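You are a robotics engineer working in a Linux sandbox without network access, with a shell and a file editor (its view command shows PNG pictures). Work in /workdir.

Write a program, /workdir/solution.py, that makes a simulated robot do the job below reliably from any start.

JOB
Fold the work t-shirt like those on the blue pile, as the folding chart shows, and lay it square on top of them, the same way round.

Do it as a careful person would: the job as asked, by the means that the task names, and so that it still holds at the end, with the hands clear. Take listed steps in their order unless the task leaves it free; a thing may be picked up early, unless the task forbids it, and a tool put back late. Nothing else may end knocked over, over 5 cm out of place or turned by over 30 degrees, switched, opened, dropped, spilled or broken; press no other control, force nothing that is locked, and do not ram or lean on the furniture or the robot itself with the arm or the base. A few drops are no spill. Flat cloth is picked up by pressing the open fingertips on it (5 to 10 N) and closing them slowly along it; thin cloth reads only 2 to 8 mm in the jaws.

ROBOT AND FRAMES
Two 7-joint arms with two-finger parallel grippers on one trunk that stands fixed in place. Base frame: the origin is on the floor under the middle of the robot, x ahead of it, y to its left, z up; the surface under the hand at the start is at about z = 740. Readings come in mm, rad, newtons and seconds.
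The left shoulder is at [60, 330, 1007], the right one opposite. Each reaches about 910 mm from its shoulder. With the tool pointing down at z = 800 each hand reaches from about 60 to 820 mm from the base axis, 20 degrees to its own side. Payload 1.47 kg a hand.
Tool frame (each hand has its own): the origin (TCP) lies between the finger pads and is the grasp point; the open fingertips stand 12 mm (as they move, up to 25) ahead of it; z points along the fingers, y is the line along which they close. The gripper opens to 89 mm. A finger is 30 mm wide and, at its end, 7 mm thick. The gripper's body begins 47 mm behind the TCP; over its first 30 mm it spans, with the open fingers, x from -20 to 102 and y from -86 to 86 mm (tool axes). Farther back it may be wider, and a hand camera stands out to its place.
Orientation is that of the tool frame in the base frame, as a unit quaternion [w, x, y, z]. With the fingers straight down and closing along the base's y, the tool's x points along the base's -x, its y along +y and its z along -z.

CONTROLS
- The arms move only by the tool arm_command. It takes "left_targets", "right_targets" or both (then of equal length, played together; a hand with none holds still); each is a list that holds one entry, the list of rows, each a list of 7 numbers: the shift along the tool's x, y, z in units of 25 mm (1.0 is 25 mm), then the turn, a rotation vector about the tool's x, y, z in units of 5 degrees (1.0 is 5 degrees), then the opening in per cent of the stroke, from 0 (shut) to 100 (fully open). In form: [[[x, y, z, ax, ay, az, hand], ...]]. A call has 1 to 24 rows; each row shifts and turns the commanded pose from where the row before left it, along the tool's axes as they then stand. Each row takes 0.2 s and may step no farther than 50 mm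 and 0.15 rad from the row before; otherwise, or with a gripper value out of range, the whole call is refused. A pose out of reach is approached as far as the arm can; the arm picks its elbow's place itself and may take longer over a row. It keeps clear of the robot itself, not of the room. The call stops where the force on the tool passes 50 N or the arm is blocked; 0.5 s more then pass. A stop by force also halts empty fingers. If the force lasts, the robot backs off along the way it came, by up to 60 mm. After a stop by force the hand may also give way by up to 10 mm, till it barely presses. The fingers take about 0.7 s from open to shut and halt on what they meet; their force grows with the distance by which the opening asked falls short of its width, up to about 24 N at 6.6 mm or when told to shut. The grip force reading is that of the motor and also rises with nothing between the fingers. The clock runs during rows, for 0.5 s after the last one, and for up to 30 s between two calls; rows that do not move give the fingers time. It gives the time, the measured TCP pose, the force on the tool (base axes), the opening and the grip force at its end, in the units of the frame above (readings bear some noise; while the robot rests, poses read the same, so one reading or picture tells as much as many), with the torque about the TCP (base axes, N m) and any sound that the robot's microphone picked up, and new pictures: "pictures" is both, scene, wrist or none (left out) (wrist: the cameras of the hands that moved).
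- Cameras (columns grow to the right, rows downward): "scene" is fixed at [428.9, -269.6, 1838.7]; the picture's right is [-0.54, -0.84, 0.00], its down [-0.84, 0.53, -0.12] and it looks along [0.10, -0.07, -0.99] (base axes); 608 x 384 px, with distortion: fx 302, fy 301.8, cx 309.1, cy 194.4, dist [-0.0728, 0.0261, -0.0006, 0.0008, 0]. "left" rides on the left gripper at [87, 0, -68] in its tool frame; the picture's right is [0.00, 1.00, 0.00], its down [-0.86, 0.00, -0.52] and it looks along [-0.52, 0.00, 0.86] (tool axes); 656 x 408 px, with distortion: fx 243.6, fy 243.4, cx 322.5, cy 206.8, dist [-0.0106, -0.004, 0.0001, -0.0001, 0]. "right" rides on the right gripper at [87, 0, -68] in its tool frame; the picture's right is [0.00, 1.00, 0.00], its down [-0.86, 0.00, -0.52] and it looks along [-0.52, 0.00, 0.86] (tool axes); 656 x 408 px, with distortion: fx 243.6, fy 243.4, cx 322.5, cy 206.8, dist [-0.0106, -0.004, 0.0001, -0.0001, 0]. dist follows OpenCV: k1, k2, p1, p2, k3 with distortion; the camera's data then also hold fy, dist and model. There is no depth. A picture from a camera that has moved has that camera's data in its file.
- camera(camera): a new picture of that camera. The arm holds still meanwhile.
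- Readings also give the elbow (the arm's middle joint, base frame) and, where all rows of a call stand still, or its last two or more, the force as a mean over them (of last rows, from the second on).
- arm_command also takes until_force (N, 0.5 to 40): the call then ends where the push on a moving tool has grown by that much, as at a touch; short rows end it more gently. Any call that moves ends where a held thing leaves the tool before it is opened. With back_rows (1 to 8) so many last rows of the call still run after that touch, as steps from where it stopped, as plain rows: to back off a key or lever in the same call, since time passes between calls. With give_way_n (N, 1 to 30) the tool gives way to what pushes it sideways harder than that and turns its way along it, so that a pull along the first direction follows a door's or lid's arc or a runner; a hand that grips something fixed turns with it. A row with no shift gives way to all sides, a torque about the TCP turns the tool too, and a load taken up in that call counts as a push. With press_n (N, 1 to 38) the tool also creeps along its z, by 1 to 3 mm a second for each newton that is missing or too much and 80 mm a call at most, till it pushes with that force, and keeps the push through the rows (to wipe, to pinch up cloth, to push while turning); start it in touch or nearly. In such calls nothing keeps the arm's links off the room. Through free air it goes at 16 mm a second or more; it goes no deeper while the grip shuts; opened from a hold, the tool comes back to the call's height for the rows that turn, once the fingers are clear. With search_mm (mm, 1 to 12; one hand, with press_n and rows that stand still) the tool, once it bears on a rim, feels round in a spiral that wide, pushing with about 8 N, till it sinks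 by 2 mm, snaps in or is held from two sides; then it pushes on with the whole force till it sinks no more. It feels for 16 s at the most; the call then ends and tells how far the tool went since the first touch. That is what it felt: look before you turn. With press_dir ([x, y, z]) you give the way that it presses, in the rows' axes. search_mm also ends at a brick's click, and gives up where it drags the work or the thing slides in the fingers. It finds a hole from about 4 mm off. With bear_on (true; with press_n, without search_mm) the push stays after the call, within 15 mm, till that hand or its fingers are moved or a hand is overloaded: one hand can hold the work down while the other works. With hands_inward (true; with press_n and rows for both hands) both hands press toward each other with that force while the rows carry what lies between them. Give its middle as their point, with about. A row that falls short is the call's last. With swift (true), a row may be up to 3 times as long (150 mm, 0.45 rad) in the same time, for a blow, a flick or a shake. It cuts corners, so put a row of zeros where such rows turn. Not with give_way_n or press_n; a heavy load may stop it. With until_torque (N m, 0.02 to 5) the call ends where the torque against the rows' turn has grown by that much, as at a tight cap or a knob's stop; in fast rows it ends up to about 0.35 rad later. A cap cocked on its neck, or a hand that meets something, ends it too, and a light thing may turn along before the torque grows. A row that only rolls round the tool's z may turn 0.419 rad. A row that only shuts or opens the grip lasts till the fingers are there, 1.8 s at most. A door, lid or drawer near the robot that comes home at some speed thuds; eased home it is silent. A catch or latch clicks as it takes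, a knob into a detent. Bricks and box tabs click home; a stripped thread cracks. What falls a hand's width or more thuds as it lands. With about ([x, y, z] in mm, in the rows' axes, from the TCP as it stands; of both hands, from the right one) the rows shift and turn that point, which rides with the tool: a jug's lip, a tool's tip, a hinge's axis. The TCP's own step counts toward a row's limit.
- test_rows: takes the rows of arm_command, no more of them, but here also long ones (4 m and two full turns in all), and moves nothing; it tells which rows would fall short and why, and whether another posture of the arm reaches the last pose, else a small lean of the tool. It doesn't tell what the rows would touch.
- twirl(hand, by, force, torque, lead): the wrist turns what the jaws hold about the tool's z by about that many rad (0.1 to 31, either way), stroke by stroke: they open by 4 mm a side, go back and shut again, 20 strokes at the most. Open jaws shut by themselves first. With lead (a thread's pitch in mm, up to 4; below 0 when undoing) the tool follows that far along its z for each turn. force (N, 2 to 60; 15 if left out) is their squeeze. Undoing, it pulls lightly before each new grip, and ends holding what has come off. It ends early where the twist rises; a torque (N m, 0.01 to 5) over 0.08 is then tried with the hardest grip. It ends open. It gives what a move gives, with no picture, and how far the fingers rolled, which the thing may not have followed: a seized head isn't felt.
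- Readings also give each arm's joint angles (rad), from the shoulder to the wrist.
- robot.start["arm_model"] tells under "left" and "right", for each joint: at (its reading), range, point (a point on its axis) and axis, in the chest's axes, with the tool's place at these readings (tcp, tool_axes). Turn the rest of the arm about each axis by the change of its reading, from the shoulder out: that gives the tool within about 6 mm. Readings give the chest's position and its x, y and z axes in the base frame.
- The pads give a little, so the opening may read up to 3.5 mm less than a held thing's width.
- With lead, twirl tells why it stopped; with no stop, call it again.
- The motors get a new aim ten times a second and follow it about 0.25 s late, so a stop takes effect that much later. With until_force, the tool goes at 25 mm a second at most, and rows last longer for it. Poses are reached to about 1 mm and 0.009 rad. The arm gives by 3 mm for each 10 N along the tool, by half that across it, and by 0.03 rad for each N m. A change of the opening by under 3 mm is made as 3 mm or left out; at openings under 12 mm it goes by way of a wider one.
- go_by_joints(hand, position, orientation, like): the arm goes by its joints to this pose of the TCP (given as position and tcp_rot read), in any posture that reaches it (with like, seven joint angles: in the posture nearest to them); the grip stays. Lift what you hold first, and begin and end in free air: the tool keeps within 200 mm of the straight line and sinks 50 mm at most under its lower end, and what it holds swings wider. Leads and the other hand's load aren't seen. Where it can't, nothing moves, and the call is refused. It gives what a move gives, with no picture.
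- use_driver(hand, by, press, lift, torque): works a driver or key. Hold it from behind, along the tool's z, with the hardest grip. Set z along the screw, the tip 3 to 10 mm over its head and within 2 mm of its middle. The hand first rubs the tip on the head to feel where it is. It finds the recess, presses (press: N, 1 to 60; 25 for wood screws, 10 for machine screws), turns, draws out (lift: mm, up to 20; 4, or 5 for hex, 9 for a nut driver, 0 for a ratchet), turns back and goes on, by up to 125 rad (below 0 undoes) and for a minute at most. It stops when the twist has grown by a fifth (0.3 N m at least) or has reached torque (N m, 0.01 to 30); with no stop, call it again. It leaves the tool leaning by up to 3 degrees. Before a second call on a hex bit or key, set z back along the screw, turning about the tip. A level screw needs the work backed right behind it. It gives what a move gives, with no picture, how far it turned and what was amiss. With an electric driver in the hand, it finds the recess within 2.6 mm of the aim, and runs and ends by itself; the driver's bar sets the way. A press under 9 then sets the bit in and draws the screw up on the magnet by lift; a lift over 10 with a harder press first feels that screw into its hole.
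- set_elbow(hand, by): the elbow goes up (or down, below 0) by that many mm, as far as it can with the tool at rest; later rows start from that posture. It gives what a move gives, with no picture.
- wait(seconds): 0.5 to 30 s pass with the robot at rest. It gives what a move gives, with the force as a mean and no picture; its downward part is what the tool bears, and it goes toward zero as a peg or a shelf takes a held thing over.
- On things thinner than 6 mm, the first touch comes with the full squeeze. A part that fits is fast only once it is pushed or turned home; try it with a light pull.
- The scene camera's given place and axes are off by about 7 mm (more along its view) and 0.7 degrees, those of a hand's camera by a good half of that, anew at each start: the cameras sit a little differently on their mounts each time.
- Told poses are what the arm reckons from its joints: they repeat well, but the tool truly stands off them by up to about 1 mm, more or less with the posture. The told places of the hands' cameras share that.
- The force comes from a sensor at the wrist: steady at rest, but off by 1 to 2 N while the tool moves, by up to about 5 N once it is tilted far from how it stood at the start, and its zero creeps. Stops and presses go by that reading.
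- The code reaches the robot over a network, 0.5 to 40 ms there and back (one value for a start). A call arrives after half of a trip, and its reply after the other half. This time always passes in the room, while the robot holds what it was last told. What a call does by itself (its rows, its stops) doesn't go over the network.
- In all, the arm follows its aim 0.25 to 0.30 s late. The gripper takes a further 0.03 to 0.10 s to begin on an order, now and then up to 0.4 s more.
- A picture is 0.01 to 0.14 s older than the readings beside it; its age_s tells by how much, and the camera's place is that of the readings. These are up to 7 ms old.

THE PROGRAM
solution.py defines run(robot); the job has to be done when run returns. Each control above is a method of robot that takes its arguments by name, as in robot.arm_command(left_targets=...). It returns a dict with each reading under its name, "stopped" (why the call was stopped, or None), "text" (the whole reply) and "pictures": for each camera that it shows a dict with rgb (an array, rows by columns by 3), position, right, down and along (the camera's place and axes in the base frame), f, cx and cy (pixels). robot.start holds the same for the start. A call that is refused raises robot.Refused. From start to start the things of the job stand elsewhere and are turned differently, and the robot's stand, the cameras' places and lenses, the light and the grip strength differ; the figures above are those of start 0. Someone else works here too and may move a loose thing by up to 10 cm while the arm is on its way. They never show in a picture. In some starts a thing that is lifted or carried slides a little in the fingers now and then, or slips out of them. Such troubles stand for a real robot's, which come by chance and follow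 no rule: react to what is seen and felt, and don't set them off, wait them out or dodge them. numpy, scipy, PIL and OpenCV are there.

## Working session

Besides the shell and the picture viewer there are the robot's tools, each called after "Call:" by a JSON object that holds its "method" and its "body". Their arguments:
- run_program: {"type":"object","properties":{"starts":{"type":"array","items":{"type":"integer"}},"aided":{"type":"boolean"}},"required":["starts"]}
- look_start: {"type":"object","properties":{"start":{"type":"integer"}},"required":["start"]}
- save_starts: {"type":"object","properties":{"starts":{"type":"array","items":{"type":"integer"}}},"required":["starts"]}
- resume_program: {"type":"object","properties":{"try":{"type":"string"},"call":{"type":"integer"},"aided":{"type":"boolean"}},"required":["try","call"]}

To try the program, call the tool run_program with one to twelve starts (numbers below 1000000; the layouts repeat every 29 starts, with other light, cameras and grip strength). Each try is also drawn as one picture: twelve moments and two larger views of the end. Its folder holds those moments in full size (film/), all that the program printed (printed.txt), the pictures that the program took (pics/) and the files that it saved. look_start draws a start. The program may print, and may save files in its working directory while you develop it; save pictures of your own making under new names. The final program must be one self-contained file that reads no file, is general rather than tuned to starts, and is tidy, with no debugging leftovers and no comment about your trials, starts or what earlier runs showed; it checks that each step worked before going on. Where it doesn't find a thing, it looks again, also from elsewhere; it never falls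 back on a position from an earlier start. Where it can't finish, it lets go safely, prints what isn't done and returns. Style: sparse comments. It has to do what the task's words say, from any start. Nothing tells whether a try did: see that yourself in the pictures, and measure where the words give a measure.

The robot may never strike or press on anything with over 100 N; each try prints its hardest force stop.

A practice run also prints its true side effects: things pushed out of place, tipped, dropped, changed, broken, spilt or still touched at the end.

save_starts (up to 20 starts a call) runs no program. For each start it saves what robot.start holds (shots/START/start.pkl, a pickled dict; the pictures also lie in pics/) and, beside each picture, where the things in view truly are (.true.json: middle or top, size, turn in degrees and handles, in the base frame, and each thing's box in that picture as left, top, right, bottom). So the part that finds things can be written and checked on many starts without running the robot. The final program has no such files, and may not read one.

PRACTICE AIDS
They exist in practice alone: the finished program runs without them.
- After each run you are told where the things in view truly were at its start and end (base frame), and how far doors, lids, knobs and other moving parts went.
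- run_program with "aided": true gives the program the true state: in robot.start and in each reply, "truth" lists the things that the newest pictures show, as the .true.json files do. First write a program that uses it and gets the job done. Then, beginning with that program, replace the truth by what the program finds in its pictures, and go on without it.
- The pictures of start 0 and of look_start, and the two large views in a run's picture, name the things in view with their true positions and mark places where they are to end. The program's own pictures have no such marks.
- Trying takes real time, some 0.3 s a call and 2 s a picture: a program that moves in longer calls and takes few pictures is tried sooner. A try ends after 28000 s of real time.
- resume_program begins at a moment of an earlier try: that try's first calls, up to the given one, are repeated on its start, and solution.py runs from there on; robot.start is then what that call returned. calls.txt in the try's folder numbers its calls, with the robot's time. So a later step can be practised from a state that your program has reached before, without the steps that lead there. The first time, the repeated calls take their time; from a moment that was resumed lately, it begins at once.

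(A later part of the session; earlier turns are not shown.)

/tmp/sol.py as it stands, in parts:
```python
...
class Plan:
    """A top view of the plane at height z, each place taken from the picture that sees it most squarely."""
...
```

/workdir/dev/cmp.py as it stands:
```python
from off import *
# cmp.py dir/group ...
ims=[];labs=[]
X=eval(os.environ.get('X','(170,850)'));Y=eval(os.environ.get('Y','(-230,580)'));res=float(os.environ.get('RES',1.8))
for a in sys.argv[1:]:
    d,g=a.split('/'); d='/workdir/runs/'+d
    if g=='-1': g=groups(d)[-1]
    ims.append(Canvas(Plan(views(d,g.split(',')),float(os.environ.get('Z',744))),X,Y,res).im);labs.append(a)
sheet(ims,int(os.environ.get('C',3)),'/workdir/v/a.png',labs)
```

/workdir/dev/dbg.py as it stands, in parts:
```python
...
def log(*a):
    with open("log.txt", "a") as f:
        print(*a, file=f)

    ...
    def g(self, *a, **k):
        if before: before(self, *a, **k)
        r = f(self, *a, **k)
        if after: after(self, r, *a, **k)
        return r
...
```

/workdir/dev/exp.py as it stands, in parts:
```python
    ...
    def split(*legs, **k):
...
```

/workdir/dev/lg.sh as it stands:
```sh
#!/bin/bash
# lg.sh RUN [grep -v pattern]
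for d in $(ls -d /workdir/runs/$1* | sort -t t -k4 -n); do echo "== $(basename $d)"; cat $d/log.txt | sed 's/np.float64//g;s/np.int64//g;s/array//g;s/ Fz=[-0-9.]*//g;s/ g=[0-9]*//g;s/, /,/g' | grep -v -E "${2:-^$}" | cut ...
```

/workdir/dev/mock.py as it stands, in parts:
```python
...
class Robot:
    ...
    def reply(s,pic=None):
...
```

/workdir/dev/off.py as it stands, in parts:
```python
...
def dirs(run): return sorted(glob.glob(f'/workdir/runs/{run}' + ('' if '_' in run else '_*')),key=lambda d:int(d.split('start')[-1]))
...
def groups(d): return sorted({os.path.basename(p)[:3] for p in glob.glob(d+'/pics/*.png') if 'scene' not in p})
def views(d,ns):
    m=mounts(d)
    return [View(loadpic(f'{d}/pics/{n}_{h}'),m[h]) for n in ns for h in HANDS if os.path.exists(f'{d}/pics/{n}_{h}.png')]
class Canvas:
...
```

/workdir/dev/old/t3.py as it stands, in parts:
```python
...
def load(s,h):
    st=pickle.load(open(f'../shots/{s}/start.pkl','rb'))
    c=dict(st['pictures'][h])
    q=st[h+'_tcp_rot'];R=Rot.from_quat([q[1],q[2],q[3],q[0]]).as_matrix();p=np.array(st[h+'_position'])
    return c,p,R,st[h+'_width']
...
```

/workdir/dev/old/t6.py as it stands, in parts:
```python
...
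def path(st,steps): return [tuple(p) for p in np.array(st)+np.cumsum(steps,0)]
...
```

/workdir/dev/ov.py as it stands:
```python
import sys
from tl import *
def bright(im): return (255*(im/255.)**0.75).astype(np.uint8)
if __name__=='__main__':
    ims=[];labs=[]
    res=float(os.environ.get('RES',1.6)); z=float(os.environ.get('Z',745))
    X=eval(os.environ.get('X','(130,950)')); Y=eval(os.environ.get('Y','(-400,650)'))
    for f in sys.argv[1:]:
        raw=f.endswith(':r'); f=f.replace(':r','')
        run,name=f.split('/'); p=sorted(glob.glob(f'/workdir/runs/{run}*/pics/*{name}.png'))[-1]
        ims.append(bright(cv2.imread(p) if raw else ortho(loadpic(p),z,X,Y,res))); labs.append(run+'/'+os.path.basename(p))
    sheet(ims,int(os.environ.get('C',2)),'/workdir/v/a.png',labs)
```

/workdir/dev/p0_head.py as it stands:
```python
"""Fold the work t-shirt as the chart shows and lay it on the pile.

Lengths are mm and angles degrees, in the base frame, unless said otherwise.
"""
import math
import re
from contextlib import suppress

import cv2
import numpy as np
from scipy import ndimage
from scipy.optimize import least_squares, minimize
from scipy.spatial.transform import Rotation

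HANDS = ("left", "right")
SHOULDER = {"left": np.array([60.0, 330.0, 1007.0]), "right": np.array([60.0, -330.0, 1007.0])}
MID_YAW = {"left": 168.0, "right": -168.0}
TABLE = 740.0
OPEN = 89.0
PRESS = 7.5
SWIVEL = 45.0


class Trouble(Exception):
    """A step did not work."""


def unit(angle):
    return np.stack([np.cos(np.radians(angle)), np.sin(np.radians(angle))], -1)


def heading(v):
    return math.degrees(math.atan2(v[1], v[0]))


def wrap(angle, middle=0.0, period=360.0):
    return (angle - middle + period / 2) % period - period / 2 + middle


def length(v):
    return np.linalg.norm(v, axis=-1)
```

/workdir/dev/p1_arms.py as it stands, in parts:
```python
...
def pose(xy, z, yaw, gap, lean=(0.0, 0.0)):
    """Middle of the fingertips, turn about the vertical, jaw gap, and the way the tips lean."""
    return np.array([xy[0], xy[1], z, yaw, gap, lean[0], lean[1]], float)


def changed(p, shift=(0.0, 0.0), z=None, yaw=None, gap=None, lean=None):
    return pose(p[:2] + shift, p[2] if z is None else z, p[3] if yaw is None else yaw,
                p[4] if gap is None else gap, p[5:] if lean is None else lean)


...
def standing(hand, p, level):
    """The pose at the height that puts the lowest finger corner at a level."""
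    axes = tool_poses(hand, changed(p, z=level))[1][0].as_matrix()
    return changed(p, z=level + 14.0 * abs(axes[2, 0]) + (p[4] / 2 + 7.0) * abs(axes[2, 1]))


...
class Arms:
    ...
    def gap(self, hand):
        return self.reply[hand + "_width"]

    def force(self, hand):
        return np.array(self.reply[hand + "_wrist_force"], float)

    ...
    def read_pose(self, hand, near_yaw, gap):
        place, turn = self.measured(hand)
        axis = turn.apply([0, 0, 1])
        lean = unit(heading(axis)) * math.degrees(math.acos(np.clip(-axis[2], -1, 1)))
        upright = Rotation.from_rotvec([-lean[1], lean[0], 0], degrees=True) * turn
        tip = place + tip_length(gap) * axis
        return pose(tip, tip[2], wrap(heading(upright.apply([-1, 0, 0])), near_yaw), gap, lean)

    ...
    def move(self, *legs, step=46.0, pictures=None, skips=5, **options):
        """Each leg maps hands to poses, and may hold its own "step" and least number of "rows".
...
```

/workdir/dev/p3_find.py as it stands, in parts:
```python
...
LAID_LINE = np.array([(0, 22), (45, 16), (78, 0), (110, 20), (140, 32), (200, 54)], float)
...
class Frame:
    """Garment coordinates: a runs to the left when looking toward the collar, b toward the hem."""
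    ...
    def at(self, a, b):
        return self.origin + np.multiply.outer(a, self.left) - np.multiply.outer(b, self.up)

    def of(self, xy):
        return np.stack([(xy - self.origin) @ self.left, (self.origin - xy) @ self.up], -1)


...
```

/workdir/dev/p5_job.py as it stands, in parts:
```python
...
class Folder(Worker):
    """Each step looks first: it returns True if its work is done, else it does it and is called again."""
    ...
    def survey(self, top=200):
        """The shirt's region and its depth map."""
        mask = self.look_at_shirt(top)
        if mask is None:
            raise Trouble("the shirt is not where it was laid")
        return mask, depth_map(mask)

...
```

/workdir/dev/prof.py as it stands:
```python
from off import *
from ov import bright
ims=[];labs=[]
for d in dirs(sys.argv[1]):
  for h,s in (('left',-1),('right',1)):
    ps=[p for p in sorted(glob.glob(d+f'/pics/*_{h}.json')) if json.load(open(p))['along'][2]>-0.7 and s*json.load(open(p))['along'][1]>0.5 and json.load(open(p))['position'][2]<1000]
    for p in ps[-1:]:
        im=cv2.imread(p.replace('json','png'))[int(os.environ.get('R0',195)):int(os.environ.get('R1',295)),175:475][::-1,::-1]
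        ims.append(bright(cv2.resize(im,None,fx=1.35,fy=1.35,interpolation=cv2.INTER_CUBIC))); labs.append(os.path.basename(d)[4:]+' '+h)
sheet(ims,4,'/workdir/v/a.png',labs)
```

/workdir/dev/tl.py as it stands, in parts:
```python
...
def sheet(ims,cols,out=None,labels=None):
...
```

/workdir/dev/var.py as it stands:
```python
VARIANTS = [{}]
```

View /workdir/v/a.png

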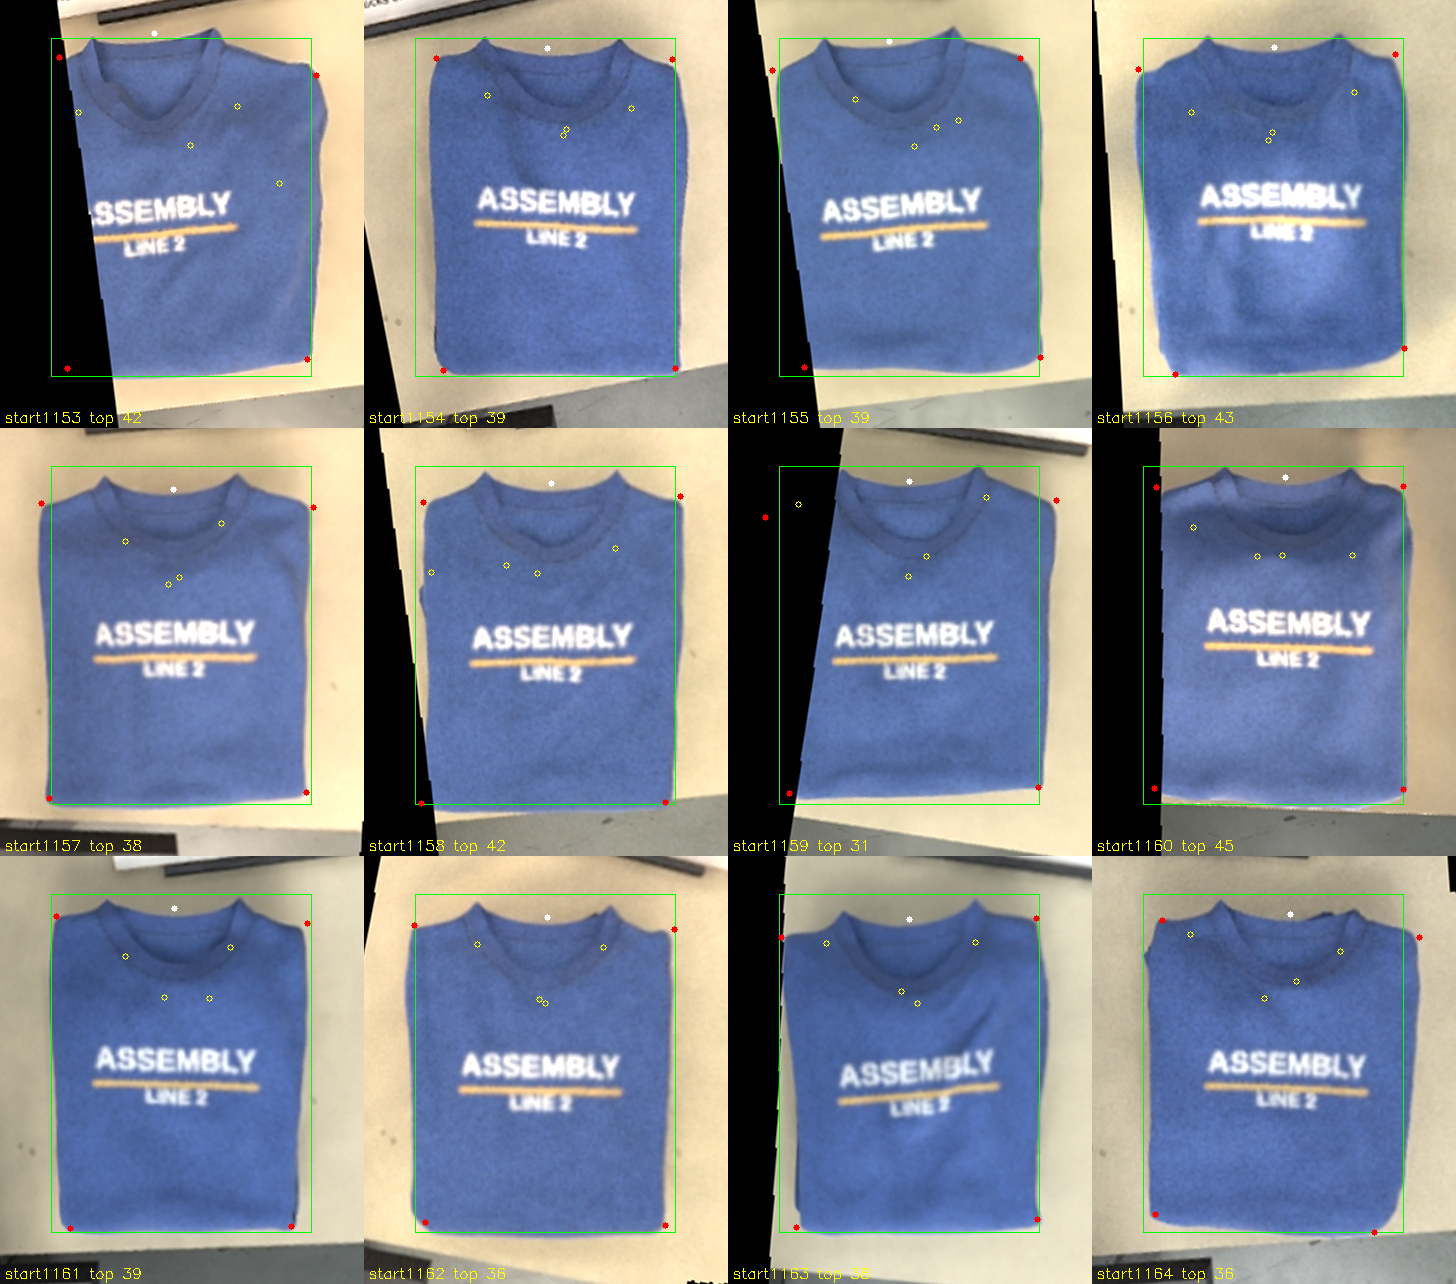

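View /workdir/v/flat.png

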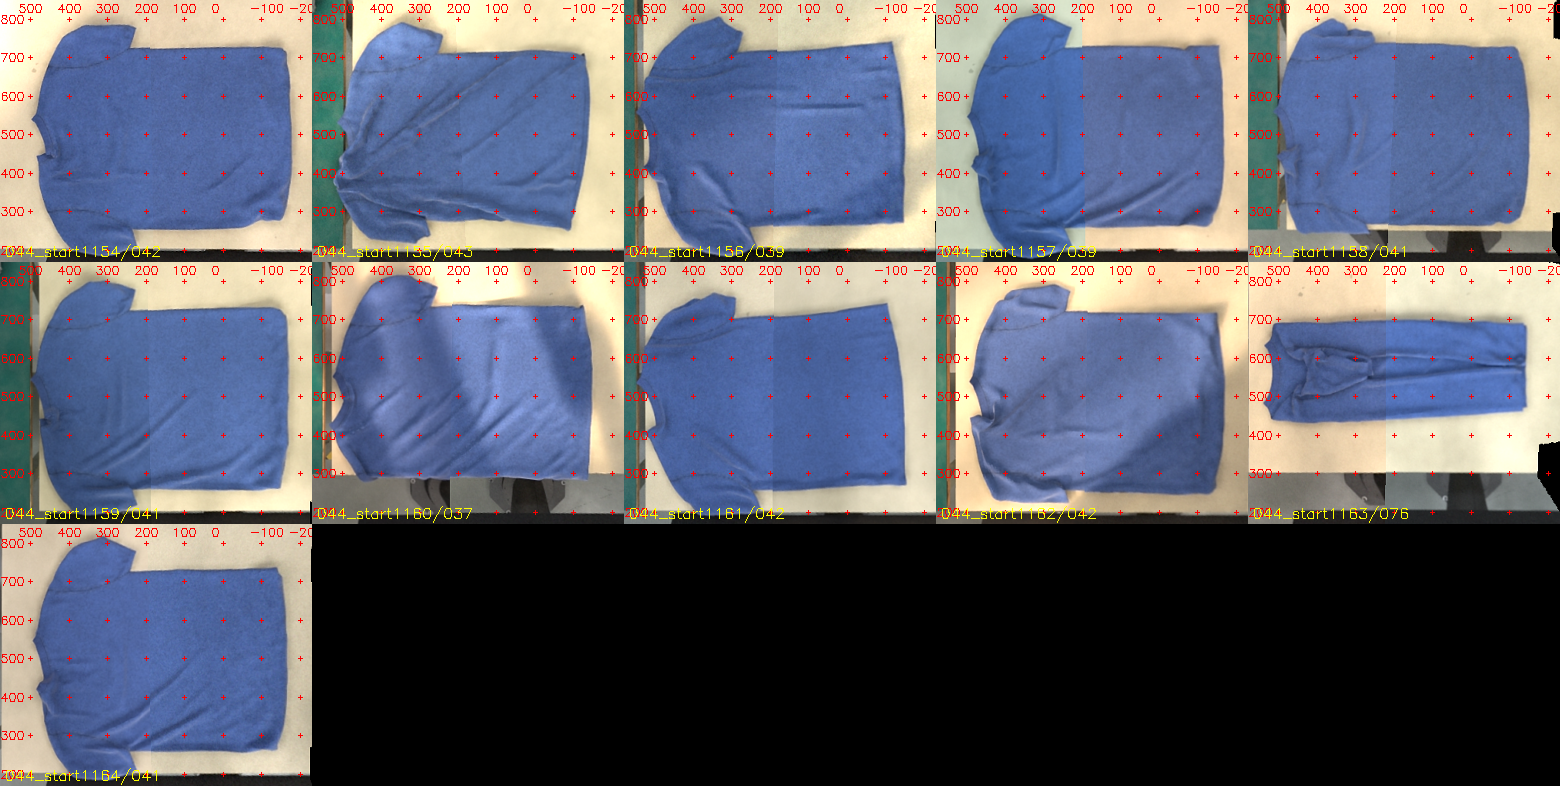

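```bash
cd /workdir/dev; python3 prof.py 044; cp ../v/a.png ../v/prof.png; W=200 ./lg.sh 044_start1153 "^swivel after" ; grep -B6 -A3 "^  !" ../runs/044_*/log.txt | cut -c1-200 | sed 's/np.float64//g'
```

```text
== 044_start1153
variant    {}
-- spread t=0
swivel {'right': 2,'left': 14}
swivel {'left': 14,'right': 2}
pile (([ 449.,-672.]),(-5.6)) 0.82
pinch [([429.0,143.0],0),([580.0,-285.0],0)]
grip     t=21 real=85 l w=3.6 miss=6.1 | r w=3.6 miss=6.2 [[599,-99,767],[351,-1,790],[565,-401,745],[331,193,741]] [613,-31,742] 796.0
swivel {'left': 28,'right': 50}
refit [491. 504.] 90.1 0.86
-- open_shoulders t=46
lack -128 75
lack 128 76
swivel {'left': 41,'right': 12}
refit [458. 500.] 87.4 0.64
-- fold_side -1 t=67
corner -1 622 -222
pinch [([657.0,366.0],0),([616.0,-94.0],0)]
grip     t=74 real=509 l w=4.0 miss=5.6 | r w=3.6 miss=5.8 [[619,-97,751],[253,-14,755],[212,379,741],[763,370,746]] [477,480,749] 780.0
swivel {'left': 101,'right': 32}
refit [572. 504.] 84.8 0.81
-- fold_side 1 t=89
corner 1 592 192
pinch [([356.0,398.0],0),([377.0,-38.0],0)]
grip     t=97 real=688 l w=2.8 miss=2.7 | r w=3.6 miss=4.8 [[544,-116,754],[361,-55,761],[307,383,756],[744,347,762]] [608,493,724] 786.0
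swivel {'left': 17,'right': 28}
-- fold_sleeves t=106
pinch [([712.0,316.0],0)]
grip     t=114 real=843 l w=3.2 miss=7.2 | r w=88.8 miss=1.4 [[527,-130,756],[509,-113,755],[489,350,764],[716,332,755]] [607,495,727] 785.0
swivel {'left': 11,'right': 31}
-- fold_hem t=122
centre [560. 506.] 84.7 [[141,-144],[142,-140],[131,-133],[121,-117],[104,-107]] [666,658,646]
pinch [([427.0,-95.0],0),([585.0,-116.0],-5)]
grip     t=134 real=1019 l w=5.6 miss=8.8 | r w=4.0 miss=3.9 [[524,-126,761],[503,-111,760],[463,350,764],[501,350,749]] [607,495,727] 793.0
grip     t=139 real=1112 l w=4.4 miss=1.3 | r w=4.0 miss=1.5 [[539,127,1006],[506,131,999],[450,218,764],[487,215,749]] [601,365,742] 1020.0
swivel {'left': 4,'right': 129}
centre [553. 381.] 82.7 [[135,-140],[146,-140],[137,-138]] [360,361,351]
-- fetch_pile t=152
swivel {'right': 3}
pile (([ 449.,-672.]),(-5.4)) 0.83
   true [([448,-668,789],-96.0),([464,-675,769],-95.0)] extent [-140.  139.]
swivel {'right': 3}
pile (([ 449.,-672.]),(-5.5)) 0.82
   true [([448,-668,789],-96.0),([464,-675,769],-95.0)] extent [-140.  139.]
swivel {'right': 24}
pile (([ 471.,-236.]),(-4.4)) 0.91
   true [([470,-233,789],-95.0),([487,-237,769],-94.0)] extent [-139.  140.]
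-- turn_over t=199
swivel {'left': 14,'right': 38}
centre [553. 381.] 82.8 [[134,-140],[146,-140],[136,-137]] [362,360,351]
pinch [([413.0,96.0],0),([616.0,59.0],0)]
grip     t=212 real=1442 l w=10.0 miss=10.7 | r w=8.8 miss=8.1 [[604,286,772],[565,288,756],[450,217,762],[487,215,745]] [601,365,742] 788.0
grip     t=216 real=1519 l w=8.0 miss=1.6 | r w=7.2 miss=1.5 [[628,301,912],[522,266,924],[454,259,1015],[518,258,951]] [572,266,832] 1204.0
grip     t=225 real=1671 l w=7.6 miss=0.5 | r w=7.2 miss=0.4 [[736,-170,912],[738,-299,912],[715,-357,1005],[719,-255,959]] [747,-231,837] 1204.0
swivel {'left': 5,'right': 151}
-- slide_pile True t=243
swivel {'right': 22}
pile (([ 471.,-232.]),(-1.4)) 0.54
   true [([469,-233,789],-95.0),([487,-237,769],-94.0)] extent [-154.  140.]
on pile  t=245 real=1858 l w=88.8 miss=0.7 | r w=88.8 miss=1.1 [[582,-124,805],[576,-298,804],[487,-338,814],[537,-244,815]] [662,-213,797] 841.0
   T {"tag": "on pile","shirt": {"name": "work t-shirt","centre": [456.0,-230.0,813.0],"corners": [[602.0,-389.0,805.0],[644.0,-108.0,804.0],[302.0,-88.0,814.0],[292.0,-353.0,811.0]],"top_z": 841.0,"o
   P {"tag": "on pile","position": [471.0,-228.2,1288.6]}
swivel {'right': 28}
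pile (([ 450.,-683.]),(0.0)) 0.51
   true [([452,-668,789],-97.0),([468,-675,769],-96.0)] extent [-149.  139.]
end      t=292 real=2233 l w=88.8 miss=0.8 | r w=88.8 miss=1.9 [[569,-568,805],[555,-742,804],[465,-778,814],[518,-686,815]] [645,-661,797] 841.0
   T {"tag": "end","shirt": {"name": "work t-shirt","centre": [438.0,-669.0,813.0],"corners": [[578.0,-833.0,804.0],[632.0,-554.0,805.0],[291.0,-521.0,814.0],[269.0,-785.0,811.0]],"top_z": 841.0,"own_
   P {"tag": "end","position": [431.7,-645.6,1273.1]}
-- check_stack t=292
swivel {'right': 43}
pile (([ 461.,-682.]),(-10.2)) 0.47
   true [([452,-668,789],-97.0),([468,-675,769],-96.0)] extent [-140.  140.]
end      t=293 real=2235 l w=88.8 miss=0.6 | r w=88.8 miss=0.6 [[569,-568,805],[555,-742,804],[465,-778,814],[518,-686,815]] [645,-661,797] 841.0
   T {"tag": "end","shirt": {"name": "work t-shirt","centre": [438.0,-669.0,813.0],"corners": [[578.0,-833.0,804.0],[632.0,-554.0,805.0],[291.0,-521.0,814.0],[269.0,-785.0,811.0]],"top_z": 841.0,"own_
   P {"tag": "end","position": [433.1,-653.8,1271.1]}
../runs/044_start1154/log.txt--- fold_hem t=156
../runs/044_start1154/log.txt-centre [577. 511.] 83.4 [[131, -135], [133, -128], [129, -130], [123, -123], [117, -122]] [660, 670, 670]
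../runs/044_start1154/log.txt-pinch [([415.0, -97.0], 0), ([609.0, -107.0], -5)]
../runs/044_start1154/log.txt-grip     t=169 real=1352 l w=6.5 miss=7.2 | r w=7.2 miss=4.2 [[553, -146, 750], [464, -114, 771], [609, 383, 769], [531, 386, 752]] [574, 490, 742] 781.0
../runs/044_start1154/log.txt-grip     t=175 real=1457 l w=6.0 miss=0.9 | r w=6.5 miss=0.2 [[557, 98, 1028], [484, 122, 1026], [586, 260, 768], [509, 266, 751]] [561, 376, 742] 1032.0
../runs/044_start1154/log.txt-swivel {'left': 4, 'right': 126}
../runs/044_start1154/log.txt:  ! t=182.8 right hand out of reach, approached as far as the arm can: row 3 (row 3: the arm would meet the other arm; short by 23.0 mm and 0.017 rad)
../runs/044_start1154/log.txt:  ! t=183.6 right hand out of reach, approached as far as the arm can: row 1 (row 1: the arm would meet the other arm; short by 23.0 mm and 0.017 rad)
../runs/044_start1154/log.txt-swivel after {'left': 11, 'right': 118}
../runs/044_start1154/log.txt-centre [565. 397.] 80.7 [[132, -131], [132, -129], [132, -135]] [368, 372, 369]
../runs/044_start1154/log.txt--- fetch_pile t=188
--
../runs/044_start1164/log.txt--- fold_hem t=154
../runs/044_start1164/log.txt-centre [568. 508.] 84.8 [[135, -144], [137, -138], [136, -135], [126, -124], [115, -123]] [667, 664, 669]
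../runs/044_start1164/log.txt-pinch [([421.0, -101.0], 0), ([613.0, -115.0], -15)]
../runs/044_start1164/log.txt-grip     t=168 real=1228 l w=6.7 miss=6.9 | r w=6.7 miss=4.0 [[565, -139, 749], [506, -144, 755], [616, 365, 770], [548, 375, 753]] [560, 491, 742] 780.0
../runs/044_start1164/log.txt-grip     t=174 real=1323 l w=6.3 miss=1.4 | r w=6.1 miss=0.9 [[563, 86, 1009], [510, 99, 1022], [606, 231, 769], [537, 242, 753]] [553, 361, 742] 1027.0
../runs/044_start1164/log.txt-swivel {'left': 3, 'right': 128}
../runs/044_start1164/log.txt:  ! t=180.5 right hand out of reach, approached as far as the arm can: row 3 (row 3: the arm would meet the other arm; short by 10.0 mm and 0.0 rad)
../runs/044_start1164/log.txt:  ! t=181.2 right hand out of reach, approached as far as the arm can: row 1 (row 1: the arm would meet the other arm; short by 10.0 mm and 0.0 rad)
../runs/044_start1164/log.txt-swivel after {'left': 12, 'right': 121}
../runs/044_start1164/log.txt-centre [562. 379.] 84.0 [[135, -139], [136, -137], [129, -139]] [349, 360, 352]
../runs/044_start1164/log.txt--- fetch_pile t=186
```

View /workdir/v/prof.png

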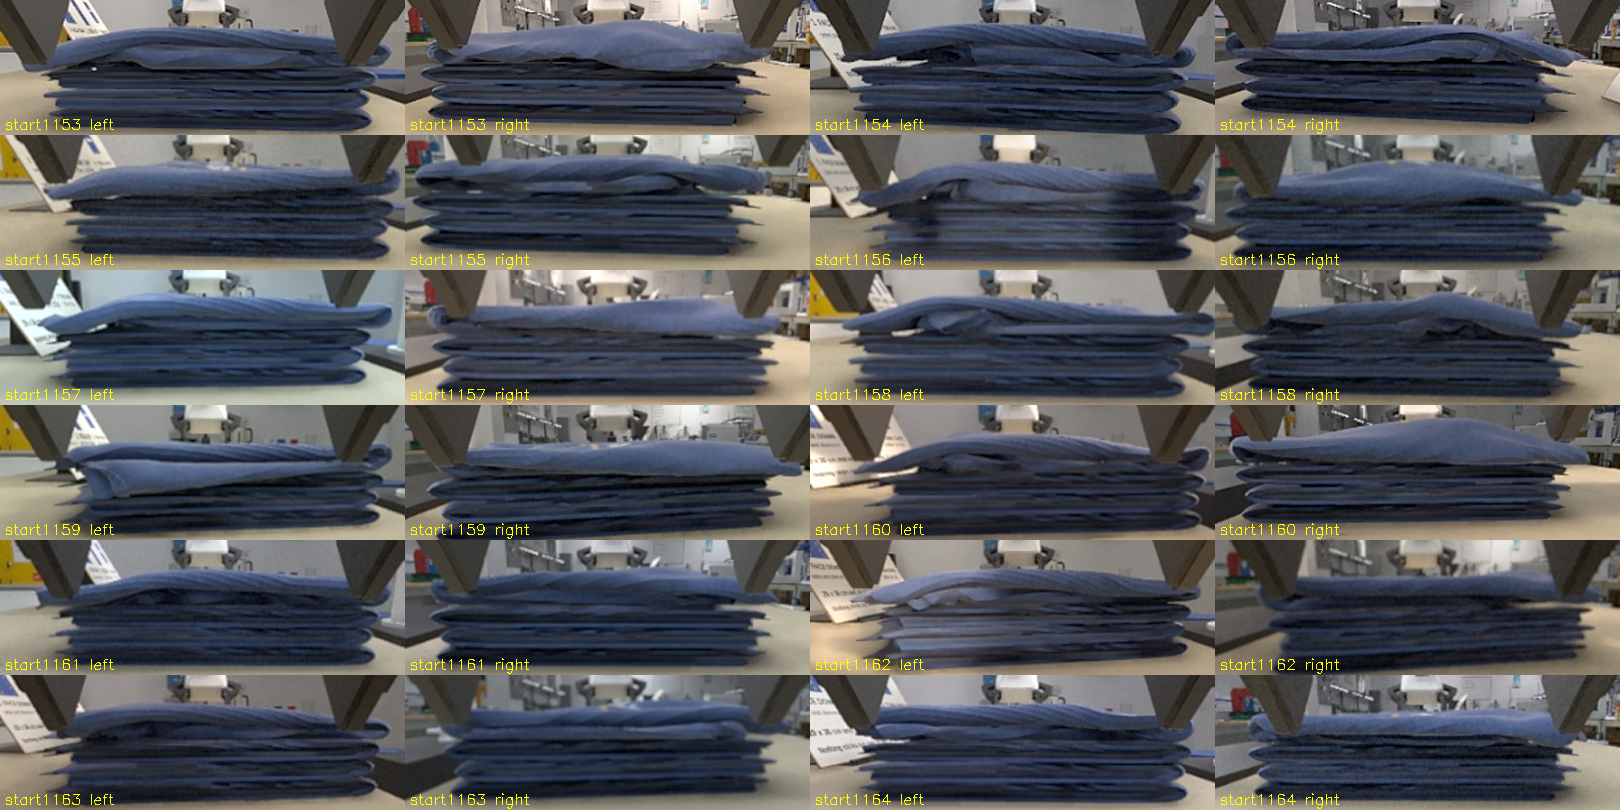

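```bash
cd /workdir/dev; cat > st.py <<'E'
from off import *
import re
# st.py RUN STEP [k]: top view as the step (e.g. "fold_hem") saw it first
def stage(d,step):
    L=open(d+'/log.txt').read().split('\n')
    return L
ims=[];labs=[]
X=eval(os.environ.get('X','(380,760)'));Y=eval(os.environ.get('Y','(130,560)'));res=float(os.environ.get('RES',1.1))
for d in dirs(sys.argv[1]):
    gs=[g for g in groups(d) if len(glob.glob(f'{d}/pics/{g}_[lr]*t.json'))==2 and all(1230<json.load(open(p))['position'][2] and json.load(open(p))['along'][2]<-0.93 for p in glob.glob(f'{d}/pics/{g}_[lr]*t.json'))]
    L=open(d+'/log.txt').read().split('\n')
    k=next((i for i,l in enumerate(L) if l.startswith('-- '+sys.argv[2])),None)
    if k is None: continue
    n=sum(l.startswith('swivel after') and 'left' in l and 'right' in l for l in L[:k])-1+int(sys.argv[3] if len(sys.argv)>3 else 0)
    top=[l for l in L if l.startswith('on pile')]
    nxt=[l for l in L[k:] if l.startswith('grip')]
    try: g=gs[n]
    except IndexError: continue
    ims.append(Canvas(Plan(views(d,[g]),float(os.environ.get('Z',750))),X,Y,res).im)
    labs.append(os.path.basename(d)[9:]+'/'+g+(' now %d'%(float(nxt[0].split()[-1])-740) if nxt else '')+(' end %d'%(float(top[0].split()[-1])-799) if top else ''))
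sheet(ims,int(os.environ.get('C',4)),'/workdir/v/a.png',labs)
E
python3 st.py 044 fold_hem
```

```text
(no output)
```

View /workdir/v/a.png

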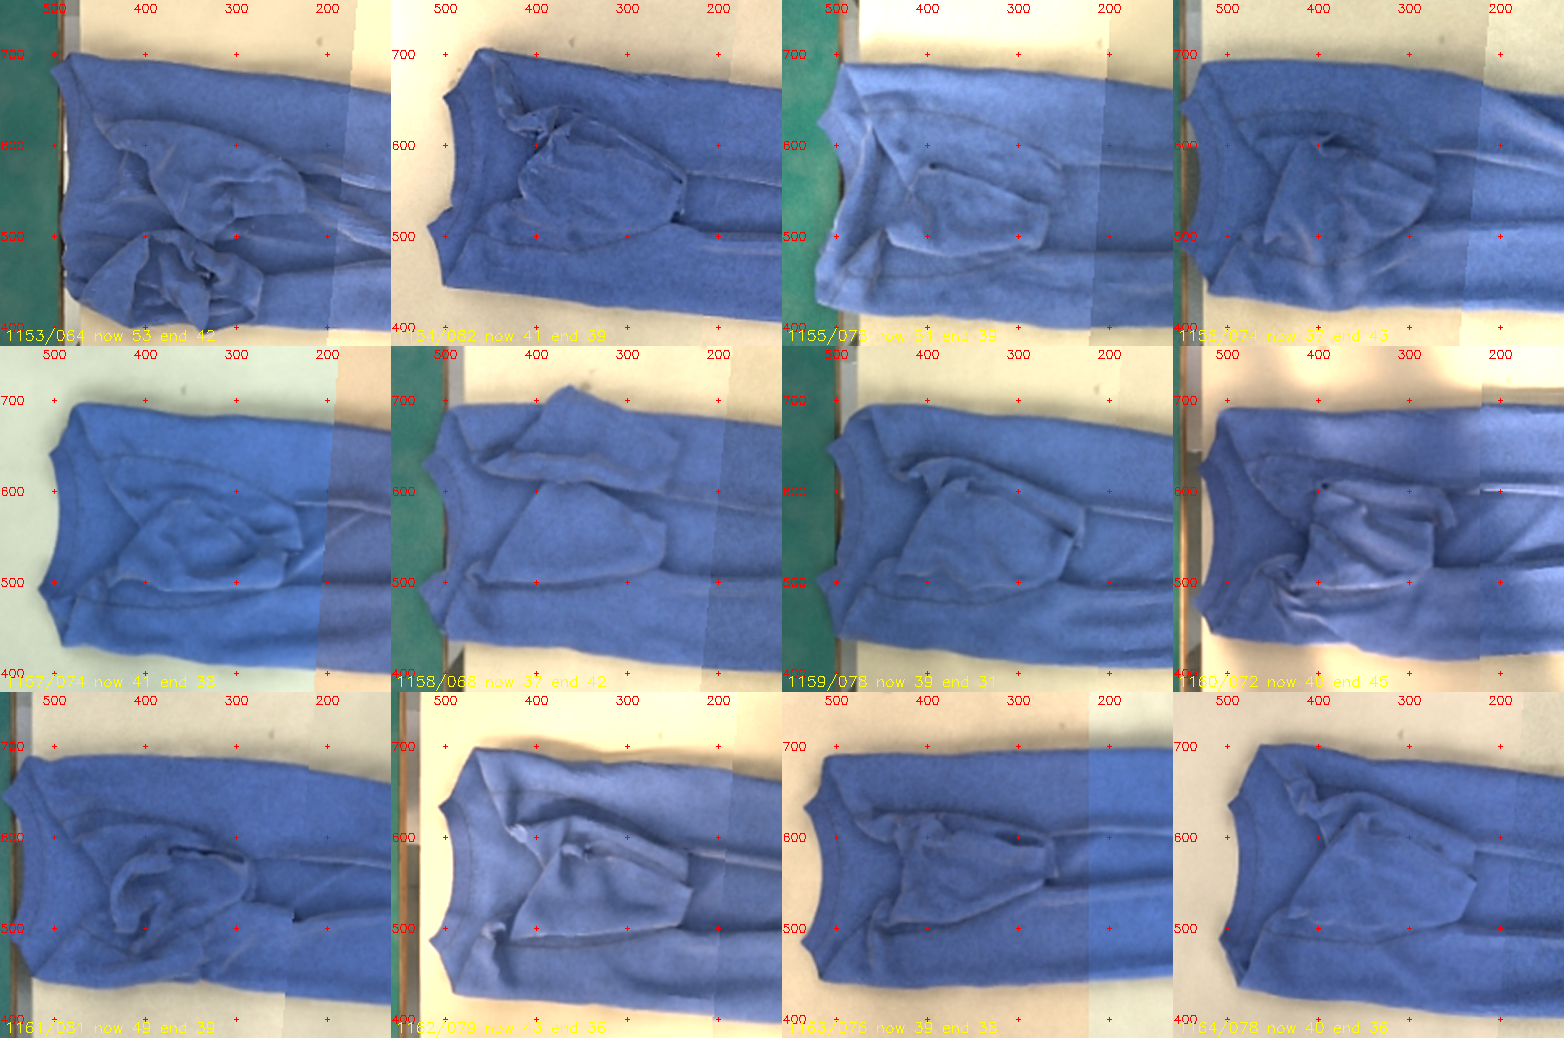

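```bash
cd /workdir/dev; X="(380,740)" Y="(-30,430)" RES=1.17 Z=760 python3 st.py 044 turn_over
```

```text
(no output)
```

View /workdir/v/a.png

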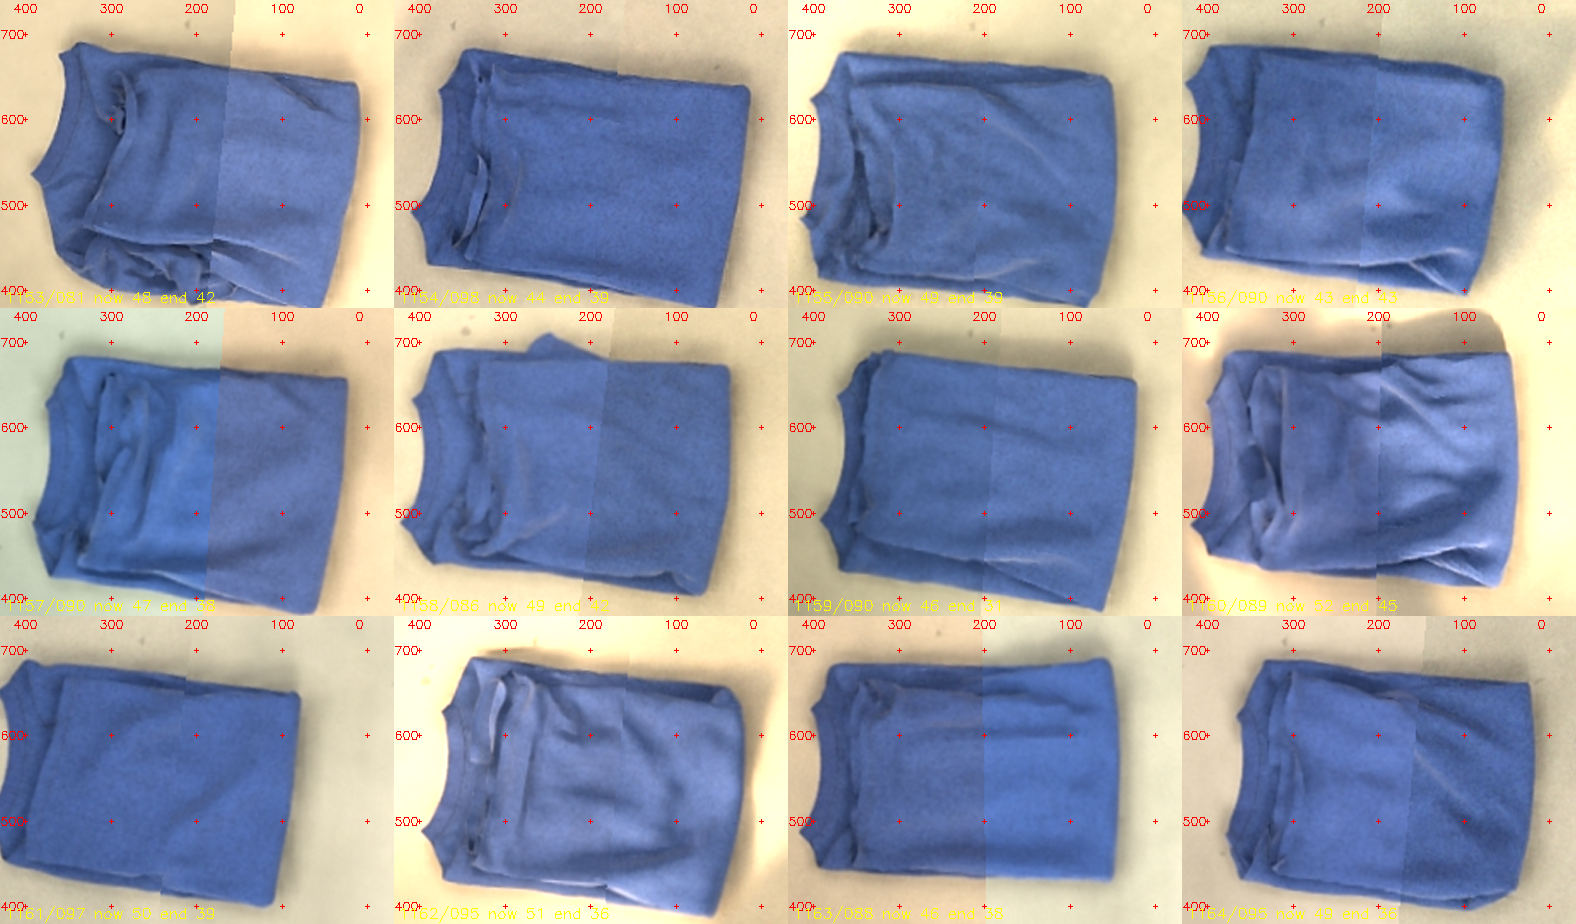

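```bash
cd /workdir/dev; sed -n 12,26p ../runs/044_start1153/calls.txt; sed -n 12,30p ../runs/044_start1155/calls.txt | tr '\n' ';'; grep -E "^refit|^lack" ../runs/044_start1155/log.txt | head -7; python3 - <<'E'
import glob,os
for s in (1153,1155): print(s, sorted({os.path.basename(p)[:3] for p in glob.glob(f'/workdir/runs/044_start{s}/pics/*.png')})[:9])
E
```

```text
12 36.1 s arm_command
13 38.0 s arm_command
14 39.3 s arm_command
15 41.2 s go_by_joints
16 45.6 s arm_command
17 48.4 s go_by_joints
18 52.2 s arm_command
19 56.1 s arm_command
20 58.9 s arm_command
21 63.0 s arm_command
22 67.1 s arm_command
23 70.3 s arm_command
24 71.4 s arm_command
25 73.6 s arm_command
26 74.9 s arm_command
12 39.9 s arm_command;13 42.7 s arm_command;14 43.9 s arm_command;15 46.5 s go_by_joints;16 50.9 s arm_command;17 53.9 s go_by_joints;18 57.8 s arm_command;19 62.2 s arm_command;20 65.0 s arm_command;21 68.8 s arm_command;22 73.1 s arm_command;23 76.1 s go_by_joints;24 80.7 s arm_command;25 84.2 s arm_command;26 86.8 s arm_command;27 90.0 s arm_command;28 91.4 s arm_command;29 93.5 s go_by_joints;30 97.7 s arm_command;refit [478. 505.] 92.3 0.93
lack -128 80
lack 128 70
lack -128 42
lack 128 24
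refit [471. 522.] 91.1 0.7
refit [556. 522.] 86.3 0.78
1153 ['000', '005', '006', '009', '022', '031', '044', '055', '056']
1155 ['000', '006', '007', '010', '023', '032', '043', '053', '062']
```

```bash
cd /workdir/dev; cat > exp.py <<'E'

def run(robot):
    W = Folder(robot); A = W.arms
    F = W.shirt = Frame((491, 504), 90.1); W.near = 200
    a, lack, top = 128, 76, np.interp(128, *LAID_LINE.T)
    first, low = top + 2 * lack + 20, TABLE + 6.5
    hold = standing("right", pose(F.at(0.8 * a, 450), 0, -180, 30, 12 * F.up), TABLE - 1)
    off, high = {"right": changed(hold, z=800)}, low + 0.14 * lack
    def brush(b, z, lean, gap=0):
        return {"left": pose(F.at(a, b), z, 180, gap, lean * F.up)}
    A.at["left"] = brush(first + 5, 770, 10)["left"]; A.at["right"] = changed(hold, z=hold[2] + 8)
    def tell():
        log("  ", F.of(A.at["left"][:2]).round(), "z %.1f" % (A.at["left"][2] - TABLE), "true z %.1f" % (A.read_pose("left", 180, A.gap("left"))[2] - TABLE), "w", A.gap("left"), "L", A.force("left"), "R", A.force("right"), A.reply["stopped"])
    A.move({"left": A.at["left"]}, pictures="wrist"); tell()
    A.move(brush(first, low + 1, 10) | {"right": hold, "rows": 2}, pictures="wrist"); tell()
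    for leg in (brush(top + 1.6 * lack, low, 10), brush(top + 0.9 * lack, high, 5), brush(top - 25, high - 2, -10)):
        p0 = A.at["left"]; n = max(1, round(length(leg["left"][:2] - p0[:2]) / 25))
        for i in range(n):
            A.move({"left": p0 + (leg["left"] - p0) * (i + 1) / n}, pictures="wrist"); tell()
    A.move(brush(top - 40, 785, 0, 20), brush(top - 40, 815, 0, 20) | off, step=25)
    W.mounts = {h: np.zeros(6) for h in HANDS}
    W.survey()
E
./mk.sh p0_head.py p1_arms.py p2_eyes.py p3_find.py p4_hands.py p5_job.py dbg.py var.py exp.py
```

```text
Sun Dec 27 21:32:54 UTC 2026
```

Call:
{"method": "resume_program", "body": {"try": "044_start1153", "call": 20, "aided": true}}

```text
start 1153: the program ran to its end; ended at 72 s after 12 calls; force stops 0; side effects: none; picture: runs/045_start1153/film.png
truly, at the start (base frame, mm): work t-shirt middle [447.0, -110.0, 751.0], its own corners (two of the hem, then the upper outer ends) [[600.0, -95.0, 766.0], [351.0, -1.0, 790.0], [562.0, -402.0, 741.0], [329.0, 193.0, 741.0]], the middle of its top edge [624.0, -25.0, 742.0], 47% lying open
truly, at the end (base frame, mm): work t-shirt middle [481.0, 248.0, 750.0], its own corners (two of the hem, then the upper outer ends) [[620.0, -83.0, 747.0], [246.0, 11.0, 753.0], [216.0, 403.0, 753.0], [763.0, 368.0, 741.0]], the middle of its top edge [485.0, 468.0, 752.0], 69% lying open
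```

```bash
cd /workdir/dev; cat ../runs/045_start1153/log.txt | cut -c1-150; python3 - <<'E'
import cv2,glob,os,numpy as np
from tl import sheet
from ov import bright
ps=sorted(glob.glob('/workdir/runs/045_start1153/pics/*_left.png'))
ims=[bright(cv2.resize(cv2.imread(p)[110:330,170:480],None,fx=1.3,fy=1.3,interpolation=cv2.INTER_CUBIC)) for p in ps]
sheet(ims,4,'/workdir/v/b.png',[os.path.basename(p) for p in ps])
E
python3 cmp.py 044_start1153/022 044_start1153/031 045_start1153/-1
```

```text
   [128. 204.] z 30.0 true z 30.1 w 0.0 L [ 0.1 -0.2  0.6] R [ 0.  -0.3  0.1] None
   [128. 199.] z 7.5 true z 8.1 w 0.0 L [0.1 0.1 0.6] R [-1.3 -1.7  7. ] None
   [128. 174.] z 7.0 true z 7.6 w 0.0 L [ 0.1 -0.9  0.8] R [-1.7 -1.8  7.3] None
   [128. 149.] z 6.5 true z 6.5 w 0.0 L [ 0.3 -2.4  0.7] R [-0.8 -1.   5.6] None
   [128. 122.] z 11.8 true z 11.6 w 0.0 L [ 0.8 -3.8  0.8] R [0.1 2.7 0.3] None
   [128.  96.] z 17.1 true z 15.6 w 0.0 L [ 0.5 -5.6  0.3] R [-0.2  4.4  0.3] None
   [128.  72.] z 16.6 true z 16.5 w 0.0 L [0.3 1.2 0.7] R [ 0.3 -1.3 -0.1] None
   [128.  49.] z 16.1 true z 16.3 w 0.0 L [ 0.3 -1.   0.5] R [-0.2  1.1  1.6] None
   [128.  26.] z 15.6 true z 15.0 w 0.0 L [ 0.2 -3.2  0.1] R [0.  1.3 1.4] None
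   [128.   2.] z 15.1 true z 14.0 w 0.0 L [ 0.6 -3.8  0.9] R [0.  2.5 0.5] None
swivel {'left': 42, 'right': 12}
swivel after {'left': 66, 'right': 23}
```

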